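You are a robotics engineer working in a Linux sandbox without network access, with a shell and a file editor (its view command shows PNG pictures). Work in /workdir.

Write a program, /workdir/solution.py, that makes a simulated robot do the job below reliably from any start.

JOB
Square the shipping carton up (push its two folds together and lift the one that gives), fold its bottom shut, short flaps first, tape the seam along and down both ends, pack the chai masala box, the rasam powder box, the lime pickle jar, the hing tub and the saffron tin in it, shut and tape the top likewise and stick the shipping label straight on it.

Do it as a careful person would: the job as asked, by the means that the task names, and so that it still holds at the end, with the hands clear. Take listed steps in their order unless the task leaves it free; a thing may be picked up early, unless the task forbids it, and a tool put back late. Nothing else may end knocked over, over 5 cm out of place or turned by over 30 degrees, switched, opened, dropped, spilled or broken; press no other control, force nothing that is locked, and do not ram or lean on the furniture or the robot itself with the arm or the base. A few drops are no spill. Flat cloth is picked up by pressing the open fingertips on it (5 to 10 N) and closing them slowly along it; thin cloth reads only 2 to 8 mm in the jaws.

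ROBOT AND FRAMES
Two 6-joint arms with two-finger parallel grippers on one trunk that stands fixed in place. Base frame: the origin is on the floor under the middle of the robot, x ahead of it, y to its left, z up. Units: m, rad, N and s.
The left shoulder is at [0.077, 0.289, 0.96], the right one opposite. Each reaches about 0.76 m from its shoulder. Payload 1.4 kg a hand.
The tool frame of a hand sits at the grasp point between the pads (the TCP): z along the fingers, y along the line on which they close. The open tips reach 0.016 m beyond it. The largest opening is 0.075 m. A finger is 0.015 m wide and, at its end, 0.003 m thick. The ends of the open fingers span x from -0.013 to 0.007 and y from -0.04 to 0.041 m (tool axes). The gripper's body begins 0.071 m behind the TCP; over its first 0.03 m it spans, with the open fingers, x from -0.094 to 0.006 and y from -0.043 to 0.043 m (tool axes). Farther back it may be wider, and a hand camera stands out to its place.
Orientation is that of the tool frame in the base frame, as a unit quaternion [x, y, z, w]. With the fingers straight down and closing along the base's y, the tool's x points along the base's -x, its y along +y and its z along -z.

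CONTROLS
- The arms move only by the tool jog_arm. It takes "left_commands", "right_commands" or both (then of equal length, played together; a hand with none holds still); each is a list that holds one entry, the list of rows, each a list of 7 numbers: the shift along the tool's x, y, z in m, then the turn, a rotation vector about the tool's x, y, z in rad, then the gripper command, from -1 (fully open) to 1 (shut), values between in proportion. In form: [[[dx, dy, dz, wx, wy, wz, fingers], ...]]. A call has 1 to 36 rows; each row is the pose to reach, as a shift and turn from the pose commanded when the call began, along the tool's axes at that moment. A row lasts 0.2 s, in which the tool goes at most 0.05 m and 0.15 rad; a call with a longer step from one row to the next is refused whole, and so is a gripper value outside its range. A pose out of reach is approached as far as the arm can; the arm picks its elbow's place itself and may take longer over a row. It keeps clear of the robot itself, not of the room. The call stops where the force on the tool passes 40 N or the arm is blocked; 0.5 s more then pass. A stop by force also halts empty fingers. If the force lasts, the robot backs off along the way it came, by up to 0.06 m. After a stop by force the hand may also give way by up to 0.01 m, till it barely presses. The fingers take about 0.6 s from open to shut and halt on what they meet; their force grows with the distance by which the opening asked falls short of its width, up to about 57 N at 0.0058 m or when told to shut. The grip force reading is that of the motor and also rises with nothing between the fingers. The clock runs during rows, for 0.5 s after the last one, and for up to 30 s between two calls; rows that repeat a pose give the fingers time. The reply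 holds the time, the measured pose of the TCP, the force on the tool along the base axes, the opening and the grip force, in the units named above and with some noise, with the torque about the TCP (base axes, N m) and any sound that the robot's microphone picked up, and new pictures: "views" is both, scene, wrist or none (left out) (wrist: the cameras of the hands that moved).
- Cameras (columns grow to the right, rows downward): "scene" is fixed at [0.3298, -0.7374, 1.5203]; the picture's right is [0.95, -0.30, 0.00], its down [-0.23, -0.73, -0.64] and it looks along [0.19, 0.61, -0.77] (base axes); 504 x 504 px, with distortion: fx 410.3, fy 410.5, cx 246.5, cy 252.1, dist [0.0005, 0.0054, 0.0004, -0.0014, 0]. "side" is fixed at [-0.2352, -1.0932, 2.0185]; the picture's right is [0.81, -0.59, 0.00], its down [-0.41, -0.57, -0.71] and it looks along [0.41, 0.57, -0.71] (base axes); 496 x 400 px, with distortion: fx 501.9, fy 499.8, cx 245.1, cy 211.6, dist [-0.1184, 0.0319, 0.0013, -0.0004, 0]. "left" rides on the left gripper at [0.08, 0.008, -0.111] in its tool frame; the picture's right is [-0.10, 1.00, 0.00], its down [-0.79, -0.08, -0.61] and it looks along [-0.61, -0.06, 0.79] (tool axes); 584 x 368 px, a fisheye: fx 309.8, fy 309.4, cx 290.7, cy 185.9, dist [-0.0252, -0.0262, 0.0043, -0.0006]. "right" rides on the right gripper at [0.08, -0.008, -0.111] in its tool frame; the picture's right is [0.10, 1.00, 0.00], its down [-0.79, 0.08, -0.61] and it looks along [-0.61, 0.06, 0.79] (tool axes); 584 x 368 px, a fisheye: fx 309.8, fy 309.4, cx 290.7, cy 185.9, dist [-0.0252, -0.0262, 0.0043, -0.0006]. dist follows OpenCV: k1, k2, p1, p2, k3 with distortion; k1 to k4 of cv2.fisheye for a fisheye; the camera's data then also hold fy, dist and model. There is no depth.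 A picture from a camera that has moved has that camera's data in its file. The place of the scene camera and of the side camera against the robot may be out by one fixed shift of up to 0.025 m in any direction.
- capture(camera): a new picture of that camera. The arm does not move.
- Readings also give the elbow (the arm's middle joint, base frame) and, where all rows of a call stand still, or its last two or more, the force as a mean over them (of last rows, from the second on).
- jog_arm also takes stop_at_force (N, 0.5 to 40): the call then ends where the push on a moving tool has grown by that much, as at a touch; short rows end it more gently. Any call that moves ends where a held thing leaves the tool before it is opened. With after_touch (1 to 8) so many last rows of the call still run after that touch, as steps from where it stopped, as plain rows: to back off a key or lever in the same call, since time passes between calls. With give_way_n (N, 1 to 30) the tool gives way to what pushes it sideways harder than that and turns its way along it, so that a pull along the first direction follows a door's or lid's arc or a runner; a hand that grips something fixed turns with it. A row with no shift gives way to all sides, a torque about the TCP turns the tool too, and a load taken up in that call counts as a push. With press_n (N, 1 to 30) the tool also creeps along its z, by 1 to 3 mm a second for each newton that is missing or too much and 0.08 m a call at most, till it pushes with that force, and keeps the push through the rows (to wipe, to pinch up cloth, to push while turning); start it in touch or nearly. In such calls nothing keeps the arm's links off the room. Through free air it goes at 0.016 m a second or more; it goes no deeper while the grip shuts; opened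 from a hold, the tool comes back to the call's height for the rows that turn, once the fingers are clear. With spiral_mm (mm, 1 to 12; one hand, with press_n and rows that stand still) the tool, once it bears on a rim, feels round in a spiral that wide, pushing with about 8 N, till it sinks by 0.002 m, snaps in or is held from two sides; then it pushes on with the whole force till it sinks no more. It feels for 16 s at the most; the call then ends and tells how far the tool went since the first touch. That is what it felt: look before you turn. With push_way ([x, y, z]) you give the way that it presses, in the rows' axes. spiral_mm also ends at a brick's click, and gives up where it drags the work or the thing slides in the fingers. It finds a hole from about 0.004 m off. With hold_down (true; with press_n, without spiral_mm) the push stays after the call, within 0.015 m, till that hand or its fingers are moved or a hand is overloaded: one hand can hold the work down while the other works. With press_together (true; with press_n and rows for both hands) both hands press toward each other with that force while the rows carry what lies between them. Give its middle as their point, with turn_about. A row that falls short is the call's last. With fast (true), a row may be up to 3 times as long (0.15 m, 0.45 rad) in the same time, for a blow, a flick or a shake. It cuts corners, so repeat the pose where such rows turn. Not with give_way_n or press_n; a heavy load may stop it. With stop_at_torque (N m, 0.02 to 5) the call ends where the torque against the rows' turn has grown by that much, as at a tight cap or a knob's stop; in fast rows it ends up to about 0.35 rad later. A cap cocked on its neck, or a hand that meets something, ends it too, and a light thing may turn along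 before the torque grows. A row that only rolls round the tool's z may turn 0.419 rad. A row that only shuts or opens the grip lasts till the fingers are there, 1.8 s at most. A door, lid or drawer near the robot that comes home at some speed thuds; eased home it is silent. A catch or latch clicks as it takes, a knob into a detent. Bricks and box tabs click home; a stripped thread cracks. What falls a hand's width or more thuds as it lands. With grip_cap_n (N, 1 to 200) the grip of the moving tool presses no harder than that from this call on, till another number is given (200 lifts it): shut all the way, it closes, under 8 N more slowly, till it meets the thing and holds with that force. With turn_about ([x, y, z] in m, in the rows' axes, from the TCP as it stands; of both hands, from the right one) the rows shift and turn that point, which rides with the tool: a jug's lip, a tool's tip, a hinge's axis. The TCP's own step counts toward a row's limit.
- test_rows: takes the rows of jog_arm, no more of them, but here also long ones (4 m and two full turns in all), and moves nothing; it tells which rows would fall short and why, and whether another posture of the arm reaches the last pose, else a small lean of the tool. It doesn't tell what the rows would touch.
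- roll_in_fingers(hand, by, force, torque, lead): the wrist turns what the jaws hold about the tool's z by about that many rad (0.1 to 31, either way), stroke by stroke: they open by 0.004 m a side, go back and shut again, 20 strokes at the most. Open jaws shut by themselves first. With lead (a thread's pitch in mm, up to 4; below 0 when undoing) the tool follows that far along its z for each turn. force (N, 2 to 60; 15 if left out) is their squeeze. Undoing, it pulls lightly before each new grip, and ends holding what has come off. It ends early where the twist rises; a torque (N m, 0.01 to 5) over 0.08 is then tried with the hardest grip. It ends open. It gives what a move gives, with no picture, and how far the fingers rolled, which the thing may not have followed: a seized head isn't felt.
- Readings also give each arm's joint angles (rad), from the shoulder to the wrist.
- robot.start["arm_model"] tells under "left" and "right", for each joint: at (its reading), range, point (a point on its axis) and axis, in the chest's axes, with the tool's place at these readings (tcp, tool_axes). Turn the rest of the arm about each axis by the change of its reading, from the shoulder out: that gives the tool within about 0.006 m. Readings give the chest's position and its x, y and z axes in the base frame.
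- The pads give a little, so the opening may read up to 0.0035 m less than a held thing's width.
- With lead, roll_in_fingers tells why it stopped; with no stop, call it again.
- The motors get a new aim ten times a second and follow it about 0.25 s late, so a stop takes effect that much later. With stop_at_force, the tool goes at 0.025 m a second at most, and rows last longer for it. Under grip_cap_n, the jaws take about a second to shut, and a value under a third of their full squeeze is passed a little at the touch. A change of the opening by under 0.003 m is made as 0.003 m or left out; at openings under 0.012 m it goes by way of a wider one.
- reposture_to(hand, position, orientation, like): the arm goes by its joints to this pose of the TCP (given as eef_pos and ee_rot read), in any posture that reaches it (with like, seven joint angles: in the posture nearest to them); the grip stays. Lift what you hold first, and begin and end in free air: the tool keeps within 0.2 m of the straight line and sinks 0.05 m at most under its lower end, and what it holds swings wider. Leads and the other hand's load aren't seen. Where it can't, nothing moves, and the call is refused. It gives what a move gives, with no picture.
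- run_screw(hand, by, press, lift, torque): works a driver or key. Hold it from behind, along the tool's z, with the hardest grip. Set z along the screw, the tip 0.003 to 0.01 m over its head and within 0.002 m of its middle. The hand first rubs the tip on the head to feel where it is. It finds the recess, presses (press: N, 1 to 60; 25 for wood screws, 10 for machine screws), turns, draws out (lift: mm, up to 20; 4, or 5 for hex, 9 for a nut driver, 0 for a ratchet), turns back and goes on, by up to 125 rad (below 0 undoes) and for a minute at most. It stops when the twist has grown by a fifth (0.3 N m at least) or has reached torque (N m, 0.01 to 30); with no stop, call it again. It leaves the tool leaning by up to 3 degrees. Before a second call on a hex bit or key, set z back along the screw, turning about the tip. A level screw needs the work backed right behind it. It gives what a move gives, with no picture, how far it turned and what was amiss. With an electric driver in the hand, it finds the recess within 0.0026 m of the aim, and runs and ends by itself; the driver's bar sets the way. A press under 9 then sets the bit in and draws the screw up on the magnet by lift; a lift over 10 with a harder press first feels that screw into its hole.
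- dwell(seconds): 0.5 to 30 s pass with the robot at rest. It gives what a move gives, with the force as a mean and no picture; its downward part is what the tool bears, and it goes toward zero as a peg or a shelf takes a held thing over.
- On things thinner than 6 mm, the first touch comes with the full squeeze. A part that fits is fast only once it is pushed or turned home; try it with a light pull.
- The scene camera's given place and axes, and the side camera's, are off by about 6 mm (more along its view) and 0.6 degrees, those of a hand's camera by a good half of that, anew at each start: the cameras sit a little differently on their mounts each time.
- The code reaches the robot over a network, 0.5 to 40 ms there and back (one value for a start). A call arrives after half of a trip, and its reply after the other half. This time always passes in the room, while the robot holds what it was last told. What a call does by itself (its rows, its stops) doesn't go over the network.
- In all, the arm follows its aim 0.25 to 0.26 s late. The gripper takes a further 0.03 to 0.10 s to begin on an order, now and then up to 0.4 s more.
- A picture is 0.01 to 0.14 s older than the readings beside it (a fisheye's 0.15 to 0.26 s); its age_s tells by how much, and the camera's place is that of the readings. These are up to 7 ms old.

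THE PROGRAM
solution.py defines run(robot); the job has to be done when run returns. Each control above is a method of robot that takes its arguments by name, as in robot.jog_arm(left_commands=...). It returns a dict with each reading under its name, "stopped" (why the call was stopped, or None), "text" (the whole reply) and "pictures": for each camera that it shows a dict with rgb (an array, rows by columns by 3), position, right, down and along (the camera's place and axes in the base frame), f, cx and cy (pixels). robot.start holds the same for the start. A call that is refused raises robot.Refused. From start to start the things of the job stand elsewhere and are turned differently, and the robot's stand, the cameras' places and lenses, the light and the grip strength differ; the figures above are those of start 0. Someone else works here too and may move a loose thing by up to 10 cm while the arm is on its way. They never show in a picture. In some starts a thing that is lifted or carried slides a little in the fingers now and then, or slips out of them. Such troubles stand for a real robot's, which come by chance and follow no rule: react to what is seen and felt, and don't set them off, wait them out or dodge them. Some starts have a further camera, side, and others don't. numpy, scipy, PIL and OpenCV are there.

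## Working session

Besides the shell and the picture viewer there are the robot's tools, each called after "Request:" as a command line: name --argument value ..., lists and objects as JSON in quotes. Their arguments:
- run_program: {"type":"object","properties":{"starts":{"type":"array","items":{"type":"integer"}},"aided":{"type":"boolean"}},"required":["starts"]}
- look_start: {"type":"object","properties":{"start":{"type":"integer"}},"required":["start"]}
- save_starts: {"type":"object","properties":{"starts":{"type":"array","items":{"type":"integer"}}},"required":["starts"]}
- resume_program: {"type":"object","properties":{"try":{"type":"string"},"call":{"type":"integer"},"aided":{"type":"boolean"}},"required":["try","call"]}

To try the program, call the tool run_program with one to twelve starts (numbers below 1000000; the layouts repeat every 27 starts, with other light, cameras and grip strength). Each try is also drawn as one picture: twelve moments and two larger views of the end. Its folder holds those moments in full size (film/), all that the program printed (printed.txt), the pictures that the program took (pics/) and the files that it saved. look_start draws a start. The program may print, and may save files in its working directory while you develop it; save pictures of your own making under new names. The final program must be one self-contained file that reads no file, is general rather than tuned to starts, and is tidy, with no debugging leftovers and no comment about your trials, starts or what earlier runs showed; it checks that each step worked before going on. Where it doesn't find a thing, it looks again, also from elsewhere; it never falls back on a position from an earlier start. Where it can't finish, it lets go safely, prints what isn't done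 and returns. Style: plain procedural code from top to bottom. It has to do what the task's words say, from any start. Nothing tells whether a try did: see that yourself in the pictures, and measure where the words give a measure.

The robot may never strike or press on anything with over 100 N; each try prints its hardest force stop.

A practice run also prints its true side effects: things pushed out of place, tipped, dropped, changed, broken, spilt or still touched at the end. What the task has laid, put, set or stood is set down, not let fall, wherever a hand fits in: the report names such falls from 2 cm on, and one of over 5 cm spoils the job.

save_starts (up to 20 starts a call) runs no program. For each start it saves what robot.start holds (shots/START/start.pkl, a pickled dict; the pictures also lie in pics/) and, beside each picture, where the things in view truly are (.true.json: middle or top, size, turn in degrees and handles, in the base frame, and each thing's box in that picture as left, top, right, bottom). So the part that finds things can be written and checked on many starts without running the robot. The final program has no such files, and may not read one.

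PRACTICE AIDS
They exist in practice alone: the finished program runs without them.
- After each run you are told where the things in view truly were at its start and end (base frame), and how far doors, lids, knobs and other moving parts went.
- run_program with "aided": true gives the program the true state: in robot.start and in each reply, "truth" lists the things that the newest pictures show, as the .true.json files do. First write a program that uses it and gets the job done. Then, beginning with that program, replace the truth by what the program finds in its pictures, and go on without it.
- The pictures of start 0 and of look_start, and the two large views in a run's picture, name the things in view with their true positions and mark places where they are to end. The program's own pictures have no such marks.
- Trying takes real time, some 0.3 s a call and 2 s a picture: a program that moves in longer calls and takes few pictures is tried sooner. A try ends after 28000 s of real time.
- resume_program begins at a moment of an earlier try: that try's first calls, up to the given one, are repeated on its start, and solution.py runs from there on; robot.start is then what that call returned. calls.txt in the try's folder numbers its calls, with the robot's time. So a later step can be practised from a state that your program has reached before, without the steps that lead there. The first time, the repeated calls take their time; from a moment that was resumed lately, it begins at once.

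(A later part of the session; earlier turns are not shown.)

```bash
cd /workdir && cat src/handling.py src/pack.py src/job.py
```

```text
from scene import *

# The tape gun's frame: x to its nose, y to the top of its roll, z up as it lies.
ROLLER = V(0.1415, -0.0505, 0)
GUN_BALLS = np.array([(x, -0.019, 0, 0.017) for x in (-0.14, -0.11, -0.08, -0.05, -0.02)] +
                     [(0.039 + 0.028 * math.cos(a), 0.008 + 0.028 * math.sin(a), z, 0.026) for a in np.arange(6) * math.pi / 3 for z in (-0.006, 0.006)] +
                     [(0.1415, -0.0505, z, 0.012) for z in (-0.018, 0, 0.018)] + [(0.105, -0.03, z, 0.018) for z in (-0.012, 0.012)])


def grip_for(width):
    return max(-1.0, 1 - width / 0.0375)


def good_pose(name, x, turn, tilt, back=0.0):
    """The left hand's pose for holding one of the goods near its top, or backed off from there."""
    R = lean(turn, tilt)
    return placed(x, Z * (GOODS[name][2] - 0.012)) + unit(Z - R[:, 2] / 2) * back, R


def grasps(name, x, tilts, narrow=False):
    """Ways to take one of the goods at x, the easiest first: (merit, heading, tilt, width)."""
    a, b, _, is_round, _ = GOODS[name]
    ways = [(t, a) for t in range(-150, 91, 15)] if is_round else [(math.degrees(x[2]) + 90 * k, (b, a)[k % 2]) for k in range(0, 4, 2 if narrow else 1)]
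    rated = [(merit('left', [good_pose(name, x, turn, tilt, back) for back in (0, 0.055)], ('table',), (name,), min(0.075, width + 0.022))
              - 0.008 * (width > b) - 1e-4 * i - 2e-5 * abs((turn - heading('left', x) + 180) % 360 - 180), turn, tilt, width) for turn, width in ways for i, tilt in enumerate(tilts)]
    return sorted((e for e in rated if e[0] > 0), reverse=True)


def good_balls(name, R, turn):
    a, b, high, _, _ = GOODS[name]
    r = min(b, high) / 2
    return np.array([(*(V(x * math.cos(turn), x * math.sin(turn), z - high + 0.012) @ R), b / 2) for x in ((b - a) / 2, (a - b) / 2) for z in (r, high - r)])


def pick(name, choose):
    """Takes one of the goods by the grasp that choose(place) gives; returns that grasp, or None where it gives none."""
    confirmed = False
    for _ in range(6):
        x = G.at[name]
        grasp = choose(x)
        if grasp is None:
            return None
        _, turn, tilt, width = grasp
        travel({'left': good_pose(name, x, turn, tilt, 0.055)}, grip=grip_for(width + 0.024))
        settle('left')
        seen = fit_good([snap(n) for n in ('left', *G.watchers)], name, x, [x[2]])
        if seen is not None and np.linalg.norm((seen - x) * (1, 1, 0.05)) < 0.018:
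            twist = 0.0 if GOODS[name][3] else (seen[2] - x[2]) * 0.6
            x, turn = V(*seen[:2], x[2] + twist), turn + math.degrees(twist)
            note(name, x)
            G.spy.thing(name)  # dev
        elif not confirmed:
            confirmed = np.linalg.norm((find(name) - x)[:2]) < 0.008
            continue
        confirmed = False
        go({'left': [good_pose(name, x, turn, tilt, back) for back in (0.045, 0)]}, step=0.012)
        settle('left')
        if lag('left')[2] < 0.008:
            fingers('left', 1.0, grip_cap_n=25)
            go({'left': [(aim('left')[0] + Z * 0.02, aim('left')[1])]}, step=0.012)
            log('   gripped', name, G.r['left_width'], width)  # dev
            if abs(G.r['left_width'] - width + 0.001) < 0.005:
                del G.blocks[name]
                G.held['left'], G.load['left'] = good_balls(name, lean(turn, tilt), x[2]), (0.1, np.zeros(3))
                G.carried = (name, x[2] - deg(turn), tilt, width)
                return G.carried
            go({'left': [good_pose(name, x, turn, tilt)]}, step=0.012)
        fingers('left', grip_for(width + 0.024), grip_cap_n=200)
        go({'left': [good_pose(name, x, turn, tilt, 0.06)]}, step=0.02)
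        find(name)
    raise Trouble(f'the {name} could not be picked up')


def put(way, out):
    """Carries what the left hand holds along a way that ends where it is to stand, lets go and leaves by another."""
    name, twist, _, width = G.carried
    travel({'left': way[0]})
    settle('left')
    go({'left': way[1:-1] + [(way[-1][0] + Z * 0.012, way[-1][1])]}, step=0.015)
    settle('left')
    go({'left': [(way[-1][0] - Z * 0.003, way[-1][1])] * 2}, step=0.006)
    kept = G.r['left_width'] > width - 0.008
    log('   put', name, G.r['left_width'], (lag('left') * 1000).round())  # dev
    unload('left')
    G.carried = None
    fingers('left', grip_for(width + 0.012), grip_cap_n=200)
    go({'left': [(way[-1][0] + Z * 0.025, way[-1][1])] + out}, step=0.02)
    y = way[-1][1][:, 1]
    note(name, V(*way[-1][0][:2], math.atan2(-y[0], y[1]) + twist))
    return kept


def bring(name, choose, ways):
    """Takes one of the goods and puts it down by ways(), anew if it slips; returns whether there was a grasp for that."""
    for _ in range(4):
        if not pick(name, choose):
            return False
        try:
            if put(*ways()):
                return True
        except Slipped:
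            G.carried = None
            p, R = aim('left')
            go({'left': [(p + Z * 0.03, R, 0.0)]}, grip_cap_n=200)
        find(name)
    raise Trouble(f'the {name} keeps slipping')


def in_the_way(place, high, margin):
    """Whether a thing at some place would be near the room that the work on the carton needs."""
    return gaps(G.needed[:, :3], G.needed[:, 3], [block((*place[:2], TABLE + high / 2), 0, (0.05, 0.05, high))]).min(initial=1) < margin


def free_places(name):
    """Places on the left of the table, clear of the work, where one of the goods could stand; the roomiest first."""
    P = ground(G.table[0] + 0.045, 0.64, 0.1, min(G.table[1] - 0.045, 0.36), TABLE + 0.03, 0.02).reshape(-1, 3)
    gap = gaps(P, 0.03, [b for n, b in G.blocks.items() if n not in ('table', name)])
    order = np.argsort(0.05 * np.linalg.norm(P[:, :2] - (0.45, 0.26), axis=1) - np.minimum(gap, 0.06))
    return [P[i, :2] for i in order if gap[i] > 0.015 and not in_the_way(P[i], GOODS[name][2], 0.016)]


def park(name, tilts=()):
    """Sets one of the goods aside, where it can later be taken with one of some tilts. Returns whether there was a way."""
    def choose(x):
        for grasp in grasps(name, x, (20, 10, 30, 0, 40, 50, 56, 61, 66))[:6]:
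            for place in free_places(name)[:25]:
                for turn in heading('left', place) + V(0, -30, 30, -60, 60, -90, 90):
                    G.aside = (V(*place, x[2] + deg(turn - grasp[1])), turn)
                    poses = [good_pose(name, G.aside[0], turn, grasp[2], back) for back in (0, 0.055)]
                    if merit('left', poses, ('table',), (name,), grasp[3] + 0.02) > 0.01 and (not tilts or grasps(name, G.aside[0], tilts, True)):
                        return grasp
        return None
    return bring(name, choose, lambda: way_down(*G.aside))


def way_down(x, turn):
    """The left hand's ways for standing what it holds on the table, and for leaving it."""
    name, _, tilt, _ = G.carried
    p, R = good_pose(name, x, turn, tilt)
    return [(p + Z * 0.04, R), (p, R)], [good_pose(name, x, turn, tilt, 0.06)]


def set_aside():
    if G.carried:
        place = free_places(G.carried[0])[0]
        put(*way_down(V(*place, 0), heading('left', place)))


def gun_grasp(tilt, flipped):
    """The right hand's pose on the handle in the gun's frame; flipped, its camera is toward the nose."""
    return V(-0.052, -0.019, -0.003), rot(Y, -deg(tilt)) @ DOWN @ rot(Z, math.pi * flipped)


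WORK_GRASP = gun_grasp(30, True)


def on_gun(x, grasp, up=0.0):
    return placed(x, grasp[0] + Z * (0.029 + up)), rot(Z, x[2]) @ grasp[1]


def gun_ease(x, grasp):
    return merit('right', [on_gun(x, grasp, up) for up in (0, 0.07)], ('table',), ('gun', 'handle', 'carton'), 0.05)


def carry_gun(grasp):
    p, R = G.grasp = grasp
    G.load['right'], G.point['right'] = (0.36, R.T @ (V(0.02, -0.005, 0) - p)), R.T @ (ROLLER - p)
    G.held['right'] = np.column_stack([(GUN_BALLS[:, :3] - p) @ R, GUN_BALLS[:, 3]])


def take_gun(choose):
    """Takes the gun by the grasp that choose(place) gives; returns whether it gave one."""
    for _ in range(6):
        x = G.at['gun']
        grasp = choose(x)
        if grasp is None:
            return False
        travel({'right': on_gun(x, grasp, 0.07)}, grip=-0.4)
        settle('right')
        seen, pure, full = match([snap(n) for n in ('right', *G.watchers)], gun_shape, x, (0.006, 0.006, 0.06), 0.03)
        log('   gun at hover', (seen - x).round(3), pure, full)  # dev
        if pure < 0.8 or full < 0.4 or np.linalg.norm((seen - x) * (1, 1, 0.1)) > 0.025:
            find('gun')
            continue
        note('gun', seen)
        G.spy.thing('gun')  # dev
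        go({'right': [on_gun(seen, grasp, up) for up in (0.05, 0)]}, step=0.015)
        settle('right')
        if lag('right')[2] < 0.008:
            fingers('right', 1.0)
            log('   gripped gun', G.r['right_width'], G.r['right_grasp_force'])  # dev
            if abs(G.r['right_width'] - 0.0215) < 0.004:
                del G.blocks['gun'], G.blocks['handle']
                carry_gun(grasp)
                go({'right': [on_gun(seen, grasp, 0.03)] * 2}, step=0.01)
                return True
            fingers('right', -0.4)
        go({'right': [on_gun(seen, grasp, 0.07)]})
        find('gun')
    raise Trouble('the tape gun could not be picked up')


def lay_gun(x):
    travel({'right': on_gun(x, G.grasp, 0.03)}, pace=0.08)
    settle('right')
    go({'right': [on_gun(x, G.grasp, 0.004)]}, step=0.01)
    unload('right')
    go({'right': [on_gun(x, G.grasp)] * 2})
    fingers('right', -0.4)
    go({'right': [on_gun(x, G.grasp, 0.07)]})
    note('gun', x)
    G.spy.thing('gun')  # dev


def with_gun(work):
    """Does some work with the gun, and anew when the gun slips out of the hand."""
    for _ in range(4):
        try:
            return work()
        except Slipped:
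            p, R = aim('right')
            go({'right': [(p, R, -0.4, 0 * Z), (p + Z * 0.05, R)]})
            find('gun')
    raise Trouble('the tape gun keeps slipping')


def move_gun(goal):
    """Lays the gun elsewhere; returns where it was."""
    def choose(x):
        places.append(x)
        ways = [gun_grasp(tilt, flipped) for flipped in (False, True) for tilt in (15, 25, 5, 35, 45)]
        return max(ways, key=lambda g: min(gun_ease(x, g), gun_ease(goal, g)))
    places = []
    with_gun(lambda: take_gun(choose) and lay_gun(goal))
    return places[0]


def fetch_gun():
    """Takes the gun as it is held for taping."""
    for _ in range(3):
        if take_gun(lambda x: WORK_GRASP if gun_ease(x, WORK_GRASP) > 0 else None):
            return
        move_gun(G.rack)
    raise Trouble('the tape gun lies out of reach')
from seal import *

# Places in the carton, in the order they are filled: across, along it by the hand's tilt, and the goods that go there.
FAR_END, NEAR_END = {45: -0.086, 41: -0.086, 49: -0.086}, {18: 0.066, 13: 0.074, 8: 0.078, 24: 0.056, 30: 0.043}
SLOTS = [(0.032, FAR_END, ('saffron tin', 'hing tub')), (-0.03, FAR_END, ('saffron tin', 'hing tub')), (0.0, {30: -0.033, 26: -0.03, 34: -0.036, 38: -0.04}, ('lime pickle jar',)),
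         (0.03, NEAR_END, ('chai masala box', 'rasam powder box')), (-0.03, NEAR_END, ('chai masala box', 'rasam powder box'))]


def way_in(name, v, u, turn, tilt):
    """The left hand's way down into the open carton with one of the goods, as steep as its reach allows."""
    box = (G.box.c, G.box.psi)
    p = spot(box, v, u, TABLE + 0.012 + GOODS[name][2] - 0.012 - box[0][2])
    middle = rot(Z, box[1]) @ V(-0.6 * v, np.clip(u, -0.07, 0.07) - u, 0)

    def steep(p):
        return p, lean(turn, next((t for t in range(tilt, 76, 2) if solve('left', p, lean(turn, t))[1] > 0.2), 76))
    return [steep(p + middle + Z * 0.2), steep(p + middle + Z * 0.11), (p + middle * 0.7 + Z * 0.05, lean(turn, tilt)), (p, lean(turn, tilt))]


def pack_one(name, v, tilts):
    """Puts one of the goods at a place in the carton; returns whether it could be taken for that."""
    def ease(turn, tilt, width):
        return merit('left', way_in(name, v, tilts[tilt], turn, tilt)[1:], (), ('table', name), width + 0.012)

    def choose(x):
        ways = {}
        for grasp in grasps(name, x, tilts, True):
            ways.setdefault(grasp[2], grasp)
        turns = math.degrees(G.box.psi) - 90 + V(0, 5, -5, 10, -10, 15, -15, 20)
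        best = max(((min(ease(turn, g[2], g[3]), g[0] + 0.005), turn, g) for g in ways.values() for turn in turns), key=lambda e: e[0], default=None)
        if best: log('   slot', name, round(best[0], 3), round(best[1]), np.round(best[2], 3))  # dev
        G.turn_in = best and best[1]
        return best and best[2]

    def ways():
        way = way_in(name, v, tilts[G.carried[2]], G.turn_in, G.carried[2])
        return way, way[-2::-1]
    return bring(name, choose, ways)


def pack():
    """Packs the goods, the far end of the carton first."""
    left, G.needed = list(GOODS), np.zeros((0, 4))
    for v, tilts, kinds in SLOTS:
        recheck(left)
        names, moved = [name for name in kinds if name in left], []
        while not (done := next((name for name in names if pack_one(name, v, tilts)), None)):
            others = sorted(set(left) - set(names), key=lambda name: np.linalg.norm((G.at[name] - G.at[names[0]])[:2]))
            moved.append(next((name for name in names + others if name not in moved and park(name, tilts if name in names else ())), None))
            if moved[-1] is None:
                raise Trouble(f'the {names[0]} cannot be reached')
        left.remove(done)
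        see_box('right')
    for name in GOODS:
        del G.blocks[name]


def laying_pose(way, u, z, tilt=72, grip=1.0):
    """The left hand's pose with the label's free end over the far long flap; way is (turn against the label, tilt, roll) of its pinch."""
    return tip(spot((G.box.c, G.box.psi), 0.042, u, z), lean(math.degrees(G.box.psi) - 90 + way[0], tilt, way[2]), grip)


def take_label():
    """Pinches the label's free end and draws it off the feeder; returns the way it is held."""
    for _ in range(4):
        x = G.at['label']

        def at(way, back, up, grip=1.0):
            return tip(placed(x, V(-0.037 - back, 0, 0.075 + up)), lean(math.degrees(x[2]) + way[0], *way[1:]), grip)

        def ease(way):
            poses = [at(way, 0, 0), at(way, 0.05, 0), at(way, 0.09, 0.09), laying_pose(way, 0.02, 0.085, 76), laying_pose(way, 0.14, 0.04)]
            return merit('left', poses, ('feeder', 'label'), (), 0.024) - 3e-4 * abs(way[0])
        way = max(((twist, tilt, roll) for twist in (0, -10, 10, -20, 20, -30) for tilt in (78, 70) for roll in (90, -90)), key=ease)
        travel({'left': at(way, 0.05, 0.004)}, grip=0.35)
        settle('left')
        seen = find_label([snap(n) for n in ('left', *G.watchers)], (x[0] - 0.02, x[0] + 0.02, x[1] - 0.02, x[1] + 0.02))
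        if seen is not None and np.linalg.norm((seen - x)[:2]) < 0.02:
            go({'left': [at(way, 0, 0, 0.35)]}, step=0.008)
            settle('left')
            fingers('left', 1.0)
            log('   pinch label', way, G.r['left_width'], G.r['left_grasp_force'])  # dev
            if pinched('left'):
                go({'left': [at(way, 0.02, 0.012)]}, step=0.005)
                go({'left': [at(way, 0.06, 0.04), at(way, 0.09, 0.09)]}, step=0.01)
                del G.blocks['label']
                return way
            go({'left': [at(way, 0, 0, 0.35), at(way, 0.05, 0.004, 0.35)]}, step=0.012)
        find('label')
    raise Trouble('the label could not be taken')


def stick_label():
    """Lays the label lengthwise on the far long flap and dabs it down."""
    box = see_box(*HANDS)
    find('label')
    way = take_label()

    def at(*a, **kw):
        return laying_pose(way, *a, **kw)

    def dab(u, z, down=0.0, v=0.042):
        return (*tip(spot(box, v, u, z), rot(Z, box[1]) @ lean(-10, 25, -80)), 1.0, -Z * down)
    G.held['left'] = np.array([(0, 0.05 * np.sign(way[2]), 0.09, 0.04)])
    travel({'left': at(0.05, 0.1, 76)})
    unload('left')
    go({'left': [at(0.02, 0.085, 76)]}, step=0.015)
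    settle('left')
    go({'left': [at(0.02, 0.055, 76), at(0.028, 0.04, 76), at(0.035, 0.022, 74), at(0.037, 0.01)]}, step=0.008)
    travel({'right': dab(-0.04, 0.05)}, grip=1.0)
    settle('right')
    go({'right': [dab(-0.04, 0.002), dab(-0.04, 0.002, 8), dab(-0.04, 0.002, 8)]}, step=0.008)
    go({'left': [at(0.037, 0.012, grip=0.75)] * 3 + [at(0.055, 0.014, grip=0.75), at(0.08, 0.018, grip=0.75)]}, step=0.005)
    go({'left': [at(0.14, 0.04, grip=0.75)]}, step=0.015)
    go({'right': [dab(-0.04, 0.002, 3), dab(-0.04, 0.02)]})
    travel({'left': LOOKOUT['left']}, grip=-1.0)
    for u in (-0.015, 0.015, 0.042):
        go({'right': [dab(u, 0.02), dab(u, 0.002), dab(u, 0.002, 7), dab(u, 0.002, 7), dab(u, 0.002, 2), dab(u, 0.02)]}, step=0.012)
    go({'right': [dab(0.042, 0.06)]})
    see_box(*HANDS)  # dev
    G.spy.label()  # dev
from pack import *


def work_zone(work):
    """The room that the standing carton and the left hand need round a place."""
    c = V(*work, TABLE + 2 * RIM)
    poses = [clamp_pose('left', V(work[0] + dx, work[1], TABLE + z), 0.0, turn, 0.03) for dx, z, turn in ((-0.012, 0.089, 0), (0.02, 0.097, 85))]
    poses += [end_pose((c, deg(turn)), 0, 0.03) for turn in (0, 25, 48)]
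    return room_for(poses, np.array([spot((c, deg(turn)), v, u, -0.07) for turn in (-5, 10, 25, 40, 52) for v in np.linspace(-0.085, 0.085, 5) for u in np.linspace(-0.12, 0.12, 7)]))


def choose_places():
    """Where the carton is opened and where it is worked on, clear of the label feeder, and where the gun waits."""
    def clear(zone, enough):
        return min(enough, gaps(zone[:, :3], zone[:, 3], [G.blocks['feeder'], G.blocks['label']]).min())

    def rack_ease(x):
        return min(gun_ease(x, WORK_GRASP), gun_ease(x, gun_grasp(15, False)), x[1] - G.table[2] - 0.08, G.bench[1] - 0.335 - x[1])
    benches = [V(max(x, G.table[0] + 0.115), y) for y in np.arange(-0.22, -0.321, -0.02) for x in (0.47, 0.445, 0.42)]
    G.bench = max(benches, key=lambda place: clear(opening(V(*place, 0))[1], 0.018))
    works = [V(max(x, G.table[0] + 0.105), y) for y in np.arange(-0.14, -0.181, -0.01) for x in (0.44, 0.425, 0.41)]
    G.work = max(works, key=lambda place: clear(work_zone(place), 0.005))
    log('   clear', clear(opening(V(*G.bench, 0))[1], 1), clear(work_zone(G.work), 1))  # dev
    G.rack = max((V(x, y, deg(turn)) for y in (-0.61, -0.63, -0.59, -0.65, -0.67) for x in (0.46, 0.43) for turn in (30, 25)), key=rack_ease)
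    log('   places', G.bench, G.work, G.rack, np.round(G.table, 3))  # dev


def prepare():
    """Calibrates, looks round, and clears the gun and the goods out of the way."""
    G.flat = calibrate()
    G.blocks['carton'] = block((*G.flat[:2], TABLE + 0.007), G.flat[2], (0.272, 0.41, 0.014))
    survey()
    choose_places()
    G.home = move_gun(G.rack)
    clear_away(work_zone(G.work))


def shut_bottom():
    crease_short()
    fold_short()
    fold_far()
    fold_near()


def shut_top():
    see_box(*HANDS)
    fold_short()
    fold_far()
    fold_near()


def tidy():
    if G.home is not None:
        move_gun(G.home)
    travel(LOOKOUT, grip=-1.0)


STEPS = [('clearing the table', prepare), ('squaring the carton up', square_up), ('standing it up', stand_up), ('folding its bottom shut', shut_bottom),
         ('taping the bottom', seal), ('turning it over', flip), ('packing', pack), ('folding its top shut', shut_top),
         ('taping the top', seal), ('sticking the label on', stick_label), ('putting the tape gun back', tidy)]


def let_go():
    """Ends all pushing, sets down what the hands carry, puts the gun back and draws the hands clear."""
    def leave(h):
        p, R = aim(h)
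        grip = G.grip[h] if G.load[h] else min(G.grip[h], 0.0)
        go({h: [(p, R, grip, 0 * Z), (p, R), (p + Z * 0.04 - R[:, 2] * 0.02, R)]}, step=0.012)
    for step in (lambda: leave('right'), lambda: leave('left'), lambda: G.load['right'] and lay_gun(G.rack), set_aside, tidy):
        try:
            step()
        except Exception as trouble:
            print(f'While letting go: {trouble}.')


def run(robot):
    begin(robot)
    for i, (name, step) in enumerate(STEPS):
        try:
            step()
        except Exception as trouble:
            print(f'Stopped while {name}: {trouble}. Not done: {", ".join(name for name, _ in STEPS[i:])}.')
            let_go()
            return
    print('The carton is packed, taped and labelled.')
```

```bash
cd /workdir && cat src/scene.py src/carton.py src/fold.py src/harness.py
```

```text
from carton import *

# Poses (place, heading, tilt, roll) from which the hands look over the table, and shifts of them for a second and third look.
OVERVIEW = {'left': [(0.43, 0.1, 0.97, -60, 10, -100), (0.27, 0.11, 0.97, -50, 20, -50), (0.48, 0.25, 0.95, -50, 10, 10)],
            'right': [(0.48, -0.53, 1.0, -50, 40, -100), (0.22, -0.64, 0.97, -20, 20, -10), (0.46, -0.27, 1.04, -40, 30, 10)]}
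ELSEWHERE = (V(0, 0, 0), V(0.04, -0.03, 0.01), V(0.02, 0.04, -0.02))


def note(name, x):
    """Records where a thing stands on the table, also as an obstacle."""
    G.at[name] = x
    if name in GOODS:
        a, b, high, is_round, _ = GOODS[name]
        G.blocks[name] = block(placed(x, Z * high / 2), x[2], (a - 0.004 * is_round, b - 0.004 * is_round, high))
    elif name == 'gun':
        G.blocks['gun'] = block(placed(x, V(0.07, 0, 0.029)), x[2], (0.17, 0.125, 0.058))
        G.blocks['handle'] = block(placed(x, V(-0.085, -0.019, 0.023)), x[2], (0.14, 0.022, 0.046))
    elif name == 'label':
        G.blocks['feeder'] = block(placed(x, V(0.026, 0, 0.0375)), x[2], (0.12, 0.118, 0.075))
        G.blocks['label'] = block(placed(x, Z * 0.073), x[2], (0.114, 0.076, 0.004))
    elif name == 'leaflet':
        A = rot(Z, x[2]) @ rot(Y, -math.atan2(0.265, 0.193))
        G.blocks['leaflet'] = (placed(x, V(0, 0, 0)) + A @ V(0.164, 0, -0.03), A, V(0.164, 0.22, 0.035))


def overview(hands, attempt):
    cams = []
    for i in range(3):
        travel({h: (V(*OVERVIEW[h][i][:3]) + ELSEWHERE[attempt], lean(*OVERVIEW[h][i][3:])) for h in hands}, grip=-1.0, hold=2)
        cams += [snap(h) for h in hands]
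    return cams + [snap(name) for name in G.watchers]


def spot_thing(cams, name):
    return find_gun(cams) if name == 'gun' else find_label(cams) if name == 'label' else find_good(cams, name)


def find(name, first=0):
    """Looks the table over for a thing, and again from elsewhere."""
    for attempt in range(first, len(ELSEWHERE)):
        x = spot_thing(overview(['right' if name == 'gun' else 'left'], attempt), name)
        if x is not None:
            note(name, x)
            return x
    raise Trouble(f'the {name} is not to be seen')


def recheck(names):
    """Looks anew for those of some goods that the last look showed to be gone from their places."""
    for name in names:
        parts = good_shape(name)(G.at[name])
        said = np.concatenate([[0]] + [crop[mask > 0] / w[2] ** 2 for w in windows(G.cams, parts, 0.0) for crop, mask in outlines(w, parts)])
        if said.sum() < -20:
            log('   gone', name, said.sum(), np.abs(said).sum())  # dev
            find(name)


def furnish(front, left, right):
    G.table = (front, left, right)
    G.blocks['wall'] = block((0.5, left + 0.11, 1), 0, (2, 0.1, 2))
    G.blocks['table'] = block(((front + 1) / 2, (left + right) / 2, TABLE - 0.04), 0, (1 - front, left - right, 0.08))


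def survey():
    """Finds the table's edges and everything on it."""
    G.blocks.update(wall=block((0.5, 0.46, 1), 0, (2, 0.1, 2)), stand=block((0, 0, 0.68), 0, (0.32, 0.9, 0.41)), mast=block((-0.02, 0, 1.2), 0, (0.1, 0.1, 0.7)))
    cams = overview(HANDS, 0)
    furnish(find_edge(cams, 0, 0.22, 0.40, (-0.72, 0.32)), find_edge(cams, 1, 0.52, 0.3, (0.36, 0.8)), find_edge(cams, 1, -0.95, -0.65, (0.36, 0.8)))
    note('leaflet', find_leaflet(cams))
    for name in ('gun', *GOODS, 'label'):
        x = spot_thing(cams, name)
        note(name, find(name, 1) if x is None else x)
        G.spy.thing(name)  # dev
from things import *

RIM = 0.051
SIDES = ('left', 'right', 'far', 'near')
CARDBOARD = 'card tape / table paper'
LOOKOUT = {'left': (V(0.28, 0.13, 1.04), lean(-72, 38, -70)), 'right': (V(0.22, -0.34, 1.02), lean(0, 45, -35))}


def sides(c, psi, skew=0.0):
    """For each side of a carton whose rim has its middle at c: the middle of its hinge, its outward direction and its length."""
    square, leaning = rot(Z, psi), rot(Z, psi + skew)
    return {'left': (c + square @ Y * LONG / 2 - Z * CARD, leaning @ Y, WIDE), 'right': (c - square @ Y * LONG / 2 - Z * CARD, -leaning @ Y, WIDE),
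            'far': (c + leaning @ X * WIDE / 2, square @ X, LONG), 'near': (c - leaning @ X * WIDE / 2, -square @ X, LONG)}


def panels(c, psi, skew, flaps, legs):
    """Walls and upper flaps as (middle of one edge, its direction, way to the opposite edge, length); legs: the lower flaps are straight."""
    out = {}
    for name, (hinge, n, length) in sides(c, psi, skew).items():
        a, along = deg(flaps[name]), np.cross(Z, n)
        out['wall ' + name] = (hinge, along, -Z * (2 * (hinge[2] - c[2] + RIM) + (FLAP if legs else 0.002)), length)
        out['flap ' + name] = (hinge, along, (Z * math.cos(a) - n * math.sin(a)) * FLAP, length - 0.006)
    return out


def sheets(parts):
    """The panels, with their thickness, cut into lumps that are small enough to stay convex in a fisheye's picture."""
    out = []
    for mid, along, way, length in parts.values():
        A = np.array([along * length, way, unit(np.cross(along, way)) * CARD])
        out += [mid + cuboid(a, a + 0.5, 0, 1, -0.5, 0.5) @ A for a in (-0.5, 0)]
    return out


def set_box(**news):
    """Notes what is known of the standing carton (c, psi, skew, legs, angles of the upper flaps), also as obstacles."""
    box = G.box
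    for key, value in news.items():
        (box.flaps if key in SIDES else vars(box))[key] = value
    box.c = V(*box.c[:2], TABLE + (2 * RIM + FLAP if box.legs else 2 * RIM + 0.002))
    G.blocks.pop('carton', None)
    for name, (mid, along, way, length) in panels(box.c, box.psi, box.skew, box.flaps, box.legs).items():
        G.blocks[name] = (mid + way / 2, frame(way, x=along), V(length, CARD, np.linalg.norm(way)) / 2)
    return box.c, box.psi


def look(*hands):
    """New pictures from the fixed cameras, and from these hands once they are at their lookouts."""
    away = {h: LOOKOUT[h] for h in hands if np.abs(reach(h, *LOOKOUT[h]) - G.q[h]).max() > 0.02 or G.grip[h] > -1}
    if away:
        travel(away, grip=-1.0, hold=2)
    G.cams = [snap(name) for name in (*hands, *G.watchers)]
    if hands: log('   lookout', *((lag(h) * 1000).round() for h in hands)) if max(np.linalg.norm(lag(h)) for h in hands) > 0.007 else 0  # dev
    return G.cams


def fit_box(cams, legs, free, guess=None, loose=1.0):
    """Fits the standing carton's place, and its skew and flaps if named in free. Returns the news, the fit's purity and its score."""
    box = G.box
    rim = TABLE + (2 * RIM + FLAP if legs else 2 * RIM + 0.002)

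    def news(x):
        return {'skew': box.skew, **box.flaps, 'c': V(x[0], x[1], rim), 'psi': x[2], 'legs': legs, **dict(zip(free, x[3:]))}

    def shape(x):
        n = news(x)
        return {CARDBOARD: sheets(panels(n['c'], n['psi'], n['skew'], n, legs))}
    x = [*(guess or (*box.c[:2], box.psi)), *(box.skew if k == 'skew' else box.flaps[k] for k in free)]
    x, pure, _ = match(cams, shape, x, [0.012 * loose, 0.012 * loose, 0.08 * loose, *(0.08 if k == 'skew' else 12 for k in free)], 0.04 * loose)
    return news(x), pure, covered(cams, shape(x))


def covered(cams, parts):
    """The share of the cardboard in and just round an outline that lies inside it."""
    inside = near = 0.0
    for w in windows(cams, parts, 0.03):
        for crop, mask in outlines(w, parts):
            reach = int(0.025 * w[2] * w[0]['f'][0] / np.linalg.norm(parts[CARDBOARD][0][0] - w[0]['p'])) | 1
            card = np.maximum(crop, 0) / w[2] ** 2
            inside, near = inside + card[mask > 0].sum(), near + card[cv2.dilate(mask, np.ones((2 * reach + 1,) * 2)) > 0].sum()
    return inside / (near + 1)


def see_box(*hands, free=(), close=()):
    """Measures the standing carton, also with hands that stay close to it; returns the middle of its rim and its turn."""
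    cams = look(*hands) + [snap(h) for h in close]
    best = fit_box(cams, G.box.legs, free)
    if min(best[1:]) < 0.94:
        tries = [fit_box(cams, G.box.legs, free, (*(G.box.c[:2] + d), G.box.psi), 3.0) for d in ((0, 0), (0.06, 0), (-0.06, 0), (0, 0.06), (0, -0.06))]
        best = max([best] + tries, key=lambda e: e[1] + e[2])
    G.box.sure = min(best[1:])
    set_box(**best[0])
    G.spy.box(cams, best, free)  # dev
    return G.box.c, G.box.psi


def tape_seen(way):
    """What the last look showed at some distances along the seam from its middle and on down the end walls: tape (1), bare card (-1) or neither."""
    A, u = rot(Z, G.box.psi), np.clip(way, -0.122, 0.122)
    P = G.box.c + np.stack(np.broadcast_arrays(V(-0.045, -0.012, 0.012, 0.045)[:, None], u, 0.002 - np.abs(way - u)), -1) @ A.T
    out = np.where((way == u)[:, None], Z, np.sign(u)[:, None] * (A @ Y))
    tape, bare = np.zeros((2, len(way)), bool)
    for cam in G.cams:
        brown(cam)
        px, to = project(cam, P), cam['p'] - P[1]
        rb, rg = sample(cam['rb'], px), sample(cam['rg'], px)
        card = is_card(rb, rg) & in_view(cam, px, 2) & (sample(unhidden(cam), px) > 0.9)
        shown = card[0] & card[3] & ((to * out).sum(1) > 0.2 * np.linalg.norm(to, axis=1))
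        more = rb[1:3].max(0) - np.maximum(rb[0], rb[3])
        tape, bare = tape | (shown & (more > 0.13)), bare | (shown & card[1] & card[2])
    return np.where(tape, 1, -1 * bare)


def lying_frame(x):
    """Middle and axes of the opened carton as it lies on a long wall, bottom flaps toward the robot; x = (x, y, turn, skew)."""
    return V(x[0], x[1], TABLE + WIDE / 2 * math.cos(x[3]) + CARD / 2), rot(Z, x[2]) @ rot(Y, -math.pi / 2)


def lying_shape(x):
    mid, A = lying_frame(x)
    return {CARDBOARD: [mid + lump @ A.T for lump in sheets(panels(Z * RIM, 0, x[3], dict.fromkeys(SIDES, 0), True))]}


def see_lying(guess):
    """Place (x, y, turn, skew) of the lying carton and how well that fits."""
    cams = look(*HANDS)
    fits = [match(cams, lying_shape, (*guess[:3], deg(skew)), (0.015, 0.015, 0.08, 0.15), 0.07) for skew in (-18, -45, -75)]
    x, pure, cover = max(((x, pure, covered(cams, lying_shape(x))) for x, pure, _ in fits), key=lambda e: e[1] + e[2])
    G.spy.lying(cams, x, pure, cover)  # dev
    return x, min(pure, cover)


def see_flat(guess):
    """Place (x, y, turn) of the flat carton, looked for near a guess and then everywhere."""
    cams = look(*HANDS)

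    def shape(x):
        return {CARDBOARD: [placed(x, cuboid(a * 0.135, (a + 1) * 0.135, b * 0.1025, (b + 1) * 0.1025, 0.002, 0.012)) for a in (-1, 0) for b in (-2, -1, 0, 1)]}
    x, pure, _ = match(cams, shape, guess, (0.015, 0.015, 0.08), 0.07)
    if min(pure, covered(cams, shape(x))) < 0.94:
        anew = find_flat(cams)
        if anew is None:
            raise Trouble('the flat carton is not to be seen')
        anew[2] += math.pi * round((guess[2] - anew[2]) / math.pi)
        x, pure, _ = match(cams, shape, anew, (0.01, 0.01, 0.05), 0.05)
    G.spy.flat(cams, x, pure, covered(cams, shape(x)))  # dev
    G.blocks['carton'] = block((*x[:2], TABLE + 0.007), x[2], (0.272, 0.41, 0.014))
    return x
from erect import *

# The edge of the hand's body that is farthest from the fingers' axis, in the tool's frame.
BAR = V(-0.104, 0, -0.063)


def spot(box, v, u, z):
    """A point by the middle of a carton's rim: v across, u along it to the left, z up."""
    return box[0] + rot(Z, box[1]) @ V(v, u, z)


def flap_pose(box, name, tilt, off, bend, ahead=0.0, grip=1.0, down=0.0, skew=0.0, deep=0.055):
    """Fingers astride an upper flap, off from its middle toward the hand; the flap is bent inward, and the hand by some degrees more."""
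    hinge, n, _ = sides(*box, skew)[name]
    axis = np.cross(n, Z)
    way = axis * np.sign(axis @ rot(Z, box[1]) @ (X if name in HANDS else -Y))
    R = rot(axis, deg(bend + ahead)) @ lean(math.degrees(math.atan2(way[1], way[0])), tilt)
    return (*tip(hinge - way * off + rot(axis, deg(bend)) @ Z * deep, R), grip, -Z * down)


def pinch_flap(h, name, tilt, off, ahead=0.0, wide=-0.6, free=()):
    """Takes an upper flap between the fingers; returns the carton's place."""
    for _ in range(3):
        box, bend = (G.box.c, G.box.psi), G.box.flaps[name]

        def at(share, grip, **kw):
            return flap_pose(box, name, tilt, off, bend, ahead * share, grip, skew=G.box.skew, **kw)
        travel({h: at(1, wide, deep=0.115)}, grip=wide)
        go({h: [at(1, wide), at(0.7, 0.2), at(0.3, 0.7), at(0, 1.0), at(0, 1.0)]}, step=0.012, turn=0.08)
        if G.r[h + '_grasp_force'] < 30:
            fingers(h, 0.7)
            fingers(h, 1.0)
        log('   pinch', name, G.r[h + '_width'], G.r[h + '_grasp_force'], (lag(h) * 1000).round())  # dev
        if pinched(h) and G.r[h + '_width'] < 0.006:
            return box
        go({h: [at(0, wide), at(1, wide, deep=0.115)]}, step=0.015)
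        see_box(h, free=(*free, name))
    raise Trouble(f'the {name} flap could not be taken')


def crease_short():
    """Bends the short flaps of the loose tube one by one; held down by them, it is pulled square and to its place."""
    for name, ahead, tilt in (('right', 0, 28), ('left', 15, 30)):
        c, _ = pinch_flap('right', name, tilt, 0.0, ahead, -1.0, ('skew',))
        box, skew = (V(*G.work, c[2]), 0.0), G.box.skew

        def at(bend, ahead, share, **kw):
            return flap_pose(box, name, tilt, 0.0, bend, ahead, skew=skew * share, **kw)
        go({'right': [at(0, 0, 1, down=-1), at(0, 0, 1, down=3), at(5, 10, 0.8, down=5), at(20, 14, 0.4, down=6), at(35, 14, 0, down=6), at(45, 14, 0, down=6),
                      at(25, 0, 0, down=1), at(22, 0, 0, grip=0.0), at(22, 0, 0, grip=0.0, deep=0.125)]}, step=0.01, turn=0.08)
        set_box(c=box[0], psi=0.0, skew=0.0, **{name: 25})
        see_box(*HANDS, free=('skew', name))


def short_pose(h, box, bend, torque=0.0, gap=0.0):
    """Shut fingertips that push a short flap inward."""
    A, s, a = rot(Z, box[1]), SIDE[h], deg(bend)
    n, up = V(0, s * math.cos(a), math.sin(a)), V(0, -s * math.sin(a), math.cos(a))
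    R = A @ (lean(-90, 52) @ rot(X, deg(-8)) if h == 'left' else rot(Y, deg(-4)) @ lean(90, 42, 180))
    return (*tip(spot(box, *(V(0.007, s * LONG / 2, -CARD) + up * 0.057 + n * (0.006 + gap))), R), 1.0, -A @ n * torque / 0.057)


def bar_pose(box, up, u, v, tilt, down=0.0, back=2):
    """The right hand upside down, so that the edge of its body bears on flaps like a bar; at a tilt of 41 the fingertips are as low."""
    R = rot(Z, box[1]) @ rot(Y, deg(-back)) @ lean(90, tilt, 180)
    return spot(box, v, u, up) - R @ BAR, R, 1.0, -Z * down


def fold_short():
    """Folds both short flaps at once; in the end the right hand lies across them."""
    box, first = (G.box.c, G.box.psi), min(G.box.flaps[h] for h in HANDS)

    def at(*a, **kw):
        return {h: short_pose(h, box, *a, **kw) for h in HANDS}

    def bar(up, u, down=0.0):
        return bar_pose(box, up, u, -0.022, 42, down, 5)
    torque = 0.25 if first < 15 else 0.15
    travel(at(first, gap=0.04), grip=1.0)
    together([at(first), at(first + 7, torque * 0.6), at(first + 17, torque), at(first + 30, torque), *(at(bend, 0.16) for bend in (60, 75, 90, 100) if bend > first + 30)], step=0.012)
    log('   short', *((lag(h) * 1000).round() for h in HANDS))  # dev
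    go({'right': [at(80, 0.05)['right'], at(60)['right'], at(45, gap=0.02)['right'], bar(0.085, -0.19), bar(0.072, -0.08)]}, step=0.02)
    G.point['right'] = BAR
    settle('right')
    go({'right': [bar(0.047, -0.077), bar(0.025, -0.069, 1.5), bar(0.005, -0.064, 2.5), bar(-0.007, -0.063, 3)]}, step=0.008)
    log('   bar', (lag('right') * 1000).round())  # dev
    G.point['right'] = (BAR + Z * 0.016) / 2
    together([{'left': e['left'], 'right': bar(-0.007, -0.063, down)} for e, down in ((at(92, 0.1), 3.5), (at(80), 4.5), (at(60, gap=0.02), 4.5))], step=0.012)
    log('   bridge', (lag('right') * 1000).round())  # dev
    set_box(left=90, right=90)
    see_box('left')


def hold_pose(box, up, down=0.0, v=0.0):
    """The left hand's open fingertips, one on each long flap."""
    return (*tip(spot(box, v, 0.085, up), rot(Z, box[1]) @ lean(-90, 54)), -1.0, -Z * down)


def leave_flap():
    p, R = aim('left')
    go({'left': [(p, R, 0.65, 0 * Z), (p, R), (p, R), (p + rot(Z, G.box.psi) @ V(0, 0.06, 0.012), R)]}, step=0.012)


def fold_far():
    """Bends the far flap over the short ones, which it then keeps down, and lets the right hand press it flat."""
    held = box = pinch_flap('left', 'far', 70, 0.09)

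    def far(bend, ahead, down):
        return flap_pose(held, 'far', 70, 0.09, bend, ahead, down=down)

    def bar(up, v, down=0.0):
        return bar_pose(box, up, -0.085, v, 54, down)
    go({'left': [far(0, 0, 4), far(5, 6, 6), far(20, 8, 6), far(40, 5, 5)]}, step=0.01, turn=0.08)
    log('   far 40', (lag('left') * 1000).round())  # dev
    go({'right': [bar_pose(box, 0.03, -0.063, -0.022, 42, 0, 5), bar_pose(box, 0.085, -0.075, -0.022, 46, 0, 5)]}, step=0.012)
    G.point['right'] = BAR
    go({'left': [far(55, 2, 4), far(64, 0, 4)], 'right': [bar(0.085, 0), bar(0.07, 0.05)]}, step=0.01, turn=0.08)
    set_box(far=64)
    box = see_box(close=('right',))
    go({'right': [bar(0.055, 0.061)]}, step=0.012)
    settle('right')
    go({'right': [bar(0.035, 0.061, 1), bar(0.028, 0.06, 3)]}, step=0.012)
    leave_flap()
    go({'right': [bar(0.012, 0.057, 5), bar(0.002, 0.056, 7), bar(0.002, 0.056, 10), bar(0.002, 0.056, 13)]}, step=0.008)
    log('   far shut', (lag('right') * 1000).round())  # dev
    set_box(far=90)
    see_box('left', close=('right',))


def fold_near():
    """Creases the near flap and sweeps it flat; in the end the left hand holds both long flaps down."""
    box = pinch_flap('left', 'near', 78, 0.09)

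    def near(bend, ahead, down):
        return flap_pose(box, 'near', 78, 0.09, bend, ahead, down=down)

    def sweeping(bend, down):
        return hold_pose(box, 0.003 + 0.055 * math.cos(deg(bend)), down, 0.055 * math.sin(deg(bend)) - 0.05)
    go({'left': [near(5, 6, 3), near(20, 8, 4), near(50, 5, 4), near(64, 0, 4), near(40, 0, 0)]}, step=0.01, turn=0.08)
    leave_flap()
    set_box(near=35)
    travel({'left': hold_pose(box, 0.11, 0, -0.042)}, grip=-1.0)
    go({'left': [sweeping(*e) for e in ((10, 0), (30, 0), (45, 1), (60, 2), (75, 3), (90, 4), (90, 8), (90, 12))]}, step=0.01)
    log('   held', (lag('left') * 1000).round())  # dev
    p, R = aim('right')
    go({'right': [(p, R, 1.0, -Z * 5), (p + Z * 0.01, R, 1.0, 0 * Z), (p + Z * 0.08, R)]}, step=0.012)
    unload('right')
    set_box(near=90)
    see_box('right')
    if lag('left')[2] > 0.008:
        raise Trouble('the long flaps are not down')


import pickle, glob, time, os, traceback
def wrap(a,per=360): return (a+per/2)%per-per/2
class Spy:
    """Development harness: wraps the robot, logs to log.txt, keeps the truth apart from the program."""
    def __init__(s,robot,n=0):
        s.robot,s.n,s.T,s.seen,s.t,s.watch,s.fr,s.last=robot,n,{},{},0,False,None,''; s.loud=s.pics=False; s.Refused=robot.Refused; s.f=open('log.txt','a'); s.start=s.take(robot.start); s.k=n
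    def take(s,r):
        r=dict(r); t=r.pop('truth',None) or []
        for x in (t.get('things',t) if isinstance(t,dict) else t): s.T[x['name']]=x; s.seen[x['name']]=s.n
        s.t=r.get('t',s.t); return r
    def say(s,*a):
        s.f.write(f'[{s.n} {s.t:.0f}s] '+' '.join(f'{x:.4g}' if isinstance(x,float) else str(x) for x in a)+'\n'); s.f.flush()
    def __getattr__(s,name):
        fn=getattr(s.robot,name)
        def call(**kw):
            if s.pics and name=='jog_arm' and 'views' not in kw: kw['views']='scene'
            r=fn(**kw); s.n+=1
            r=s.take(r)
            known=('stops so far','t:','left_','right_','chest','left joints','right joints')
            extra=[l for l in r['text'].split('\n') if l.strip() and not l.startswith(known)] if name!='capture' else []
            if extra or r.get('stopped'): s.say('   >>',' | '.join(extra)[:130],*((r['left_force'],r['right_force']) if r.get('stopped') else ()))
            if s.watch and name=='jog_arm':
                st=s.state()
                if st!=s.last or s.loud: s.say('     ~',st,*((r['left_force'],r['right_force']) if s.loud else ()))
                s.last=st
            return r
        return call
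    def fresh(s,n,age=6): return s.T.get(n) if s.n-s.seen.get(n,-99)<=age else None
    def state(s,age=0):
        C='shipping carton'; out=[f"{n[16:].replace(' flap','').replace(' bottom','B').replace(' top','T').replace(' wall','W')}={t['now']:.0f}" for n,t in sorted(s.T.items()) if 'now' in t and s.fresh(n,age) and ('wall' in n and 'left' in n and abs(t['now']-90)>2.5 or 'flap' in n and abs(t['now'])>2.5 and abs(t['now']-90)>.6)]
        t=s.fresh(C,age)
        return ' '.join(out)+(f" {t['centre']} yaw {t['yaw']:.0f}"+(f" tilt {t['tilt']}" if t['tilt']!=90 else '') if t else '')
    def true_flat(s):
        b,l=s.T['shipping carton back wall'],s.T['shipping carton left wall']
        u=unit((V(*l['centre'])-V(*b['centre']))*V(1,1,0)); c=V(*b['centre'])+u*0.085
        return V(c[0],c[1],math.atan2(u[1],u[0])-math.pi/2)
    def framed(s,flat):
        try: s.fr=(s.true_flat(),V(*flat)); s.say('frame off',((s.fr[1]-s.fr[0])[:2]*1e3).round(),round(wrap(math.degrees(s.fr[1][2]-s.fr[0][2])),1))
        except KeyError: s.fr=(np.zeros(3),np.zeros(3))
    def to(s,p,yaw=0):
        tf,fl=s.fr; d=deg(wrap(math.degrees(fl[2]-tf[2])))
        return V(*(fl[:2]+(rot(Z,d)@V(p[0]-tf[0],p[1]-tf[1],0))[:2]),p[2] if len(p)>2 else 0),yaw+math.degrees(d)
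    def thing(s,name):
        t=s.fresh({'gun':'red tape gun','label':'shipping label'}.get(name,name),12)
        if not t: return
        p,y=s.to(t['centre'],t['yaw']); x=G.at[name]
        s.say('     err',name,((x[:2]-p[:2])*1e3).round(),'' if name in GOODS and GOODS[name][3] else round(wrap(math.degrees(x[2])-y-(90 if name=='label' else 0),360 if name in('gun','label') else 180)),'tilt',t['tilt'])
    def keep(s,kind,cams,**d):
        pickle.dump(dict(d,cams=[slim(c) for c in cams],cast=G.cast,level=G.level,T={k:v for k,v in s.T.items() if s.fresh(k)},fr=s.fr),open(f'd_{kind}_{s.n:03d}.pkl','wb'))
    def true_box(s):
        w={k:s.fresh('shipping carton'+k) for k in (' left wall',' right wall','',' back wall')}; P={k:s.to(t['centre'])[0] for k,t in w.items() if t}
        c=(P[' left wall']+P[' right wall'])/2 if ' left wall' in P and ' right wall' in P else (P['']+P[' back wall'])/2 if '' in P and ' back wall' in P else None
        t=w[''] or w[' back wall']
        return c,(wrap(s.to(t['centre'],t['yaw'])[1]+90,180) if t else None)
    def box(s,cams,best,free):
        n=best[0]; c,psi=s.true_box() if s.T else (None,None)
        s.say('   box',n['c'][:2].round(3),round(math.degrees(n['psi'])),*(f"{k}={math.degrees(n[k]) if k=='skew' else n[k]:.0f}" for k in free),f'{best[1]:.2f}/{best[2]:.2f}',
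              'err',c is not None and ((n['c']-c)[:2]*1e3).round(),psi is not None and round(math.degrees(n['psi'])-psi),'|',s.state(6).split(' [')[0])
        s.keep('box',cams,best=best,free=free)
    def lying(s,cams,x,pure,cover):
        c,_=s.true_box() if s.T else (None,None)
        s.say('   lying',x[:2].round(3),np.degrees(x[2:]).round(),f'{pure:.2f}/{cover:.2f}','err',c is not None and ((x[:2]-c[:2])*1e3).round(),'|',s.state(6)); s.keep('lying',cams,x=x)
    def flat(s,cams,x,pure,cover):
        try: t=s.true_flat(); p,y=s.to(t,math.degrees(t[2])); e=(((x-p)[:2]*1e3).round(),round(wrap(math.degrees(x[2])-y)))
        except KeyError: e=''
        s.say('   flat',x[:2].round(3),round(math.degrees(x[2])),f'{pure:.2f}/{cover:.2f}','err',*e)
    def label(s):
        t=s.fresh('shipping label'); c,psi=s.true_box() if s.T else (None,None)
        if t and c is not None:
            p,y=s.to(t['centre'],t['yaw']); s.say('     label vuz',((p-c)@rot(Z,deg(psi))*1e3).round(),'turn',round(wrap(y-psi,90),1),'tilt',t['tilt'])
    def gun(s,tag):
        if not s.T: return
        if not s.fresh('red tape gun',0): snap('scene')
        t=s.fresh('red tape gun',0)
        if not t: return
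        p,R=pose('right'); Rg=R@G.grasp[1].T; o=p-Rg@G.grasp[0]; A=rot(Z,G.box.psi)
        s.say('     gun',tag,'true-model vuz',(A.T@(s.to(t['centre'])[0]-o)*1e3).round(),'tilt',t['tilt'],round(math.degrees(math.acos(Rg[2,2]))),'roller',(A.T@(fingertip('right')-G.box.c)*1e3).round())
def slim(cam): return {k:v for k,v in cam.items() if k in('p','R','f','c','k','fish','rgb','name','arms')}
def ckpt(name):
    d={k:v for k,v in G.__dict__.items() if k not in('robot','say','spy')}; d['_spy']={k:getattr(G.spy,k) for k in ('n','T','seen','fr')}
    pickle.dump(d,open(f'ck_{name}.pkl','wb')); log('== ckpt',name,'call',G.spy.n,time.strftime('%H:%M:%S'),f'cpu {time.process_time():.0f}')
def devrun(robot,last=99,src=None,first=0,watch=(),pics=(),loud=False,ck=None,exp=None):
    spy=Spy(robot); spy.loud=loud
    if src:
        d=pickle.load(open(glob.glob(f'/workdir/runs/{src}/ck_{ck or first}.pkl')[0],'rb')); spy.__dict__.update(d.pop('_spy')); G.__dict__.update(d); G.robot=spy
    else: begin(spy)
    G.say,G.spy=spy.say,spy
    try:
        if exp: spy.watch=bool(watch); exp()
        for i,(name,step) in enumerate(STEPS):
            if first<=i<=last:
                log('==',i,name); spy.watch=i in watch; spy.pics=i in pics; step(); ckpt(i+1)
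    except Trouble as e: log('TROUBLE',e)
    except Exception: log('CRASH',traceback.format_exc())
def state(tag,box=None):
    box=box or (G.box.c,G.box.psi); A=rot(Z,box[1]); c,psi=G.spy.true_box()
    log('  ',tag,*(f"{h[0]} at {((fingertip(h)-box[0])@A*1e3).round()} F {(V(*G.r[h+'_force'])@A).round()}" for h in HANDS),'box',c is not None and ((c-box[0])@A*1e3)[:2].round(),psi is not None and round(psi-math.degrees(box[1]),1),G.spy.T['shipping carton']['tilt'])
```

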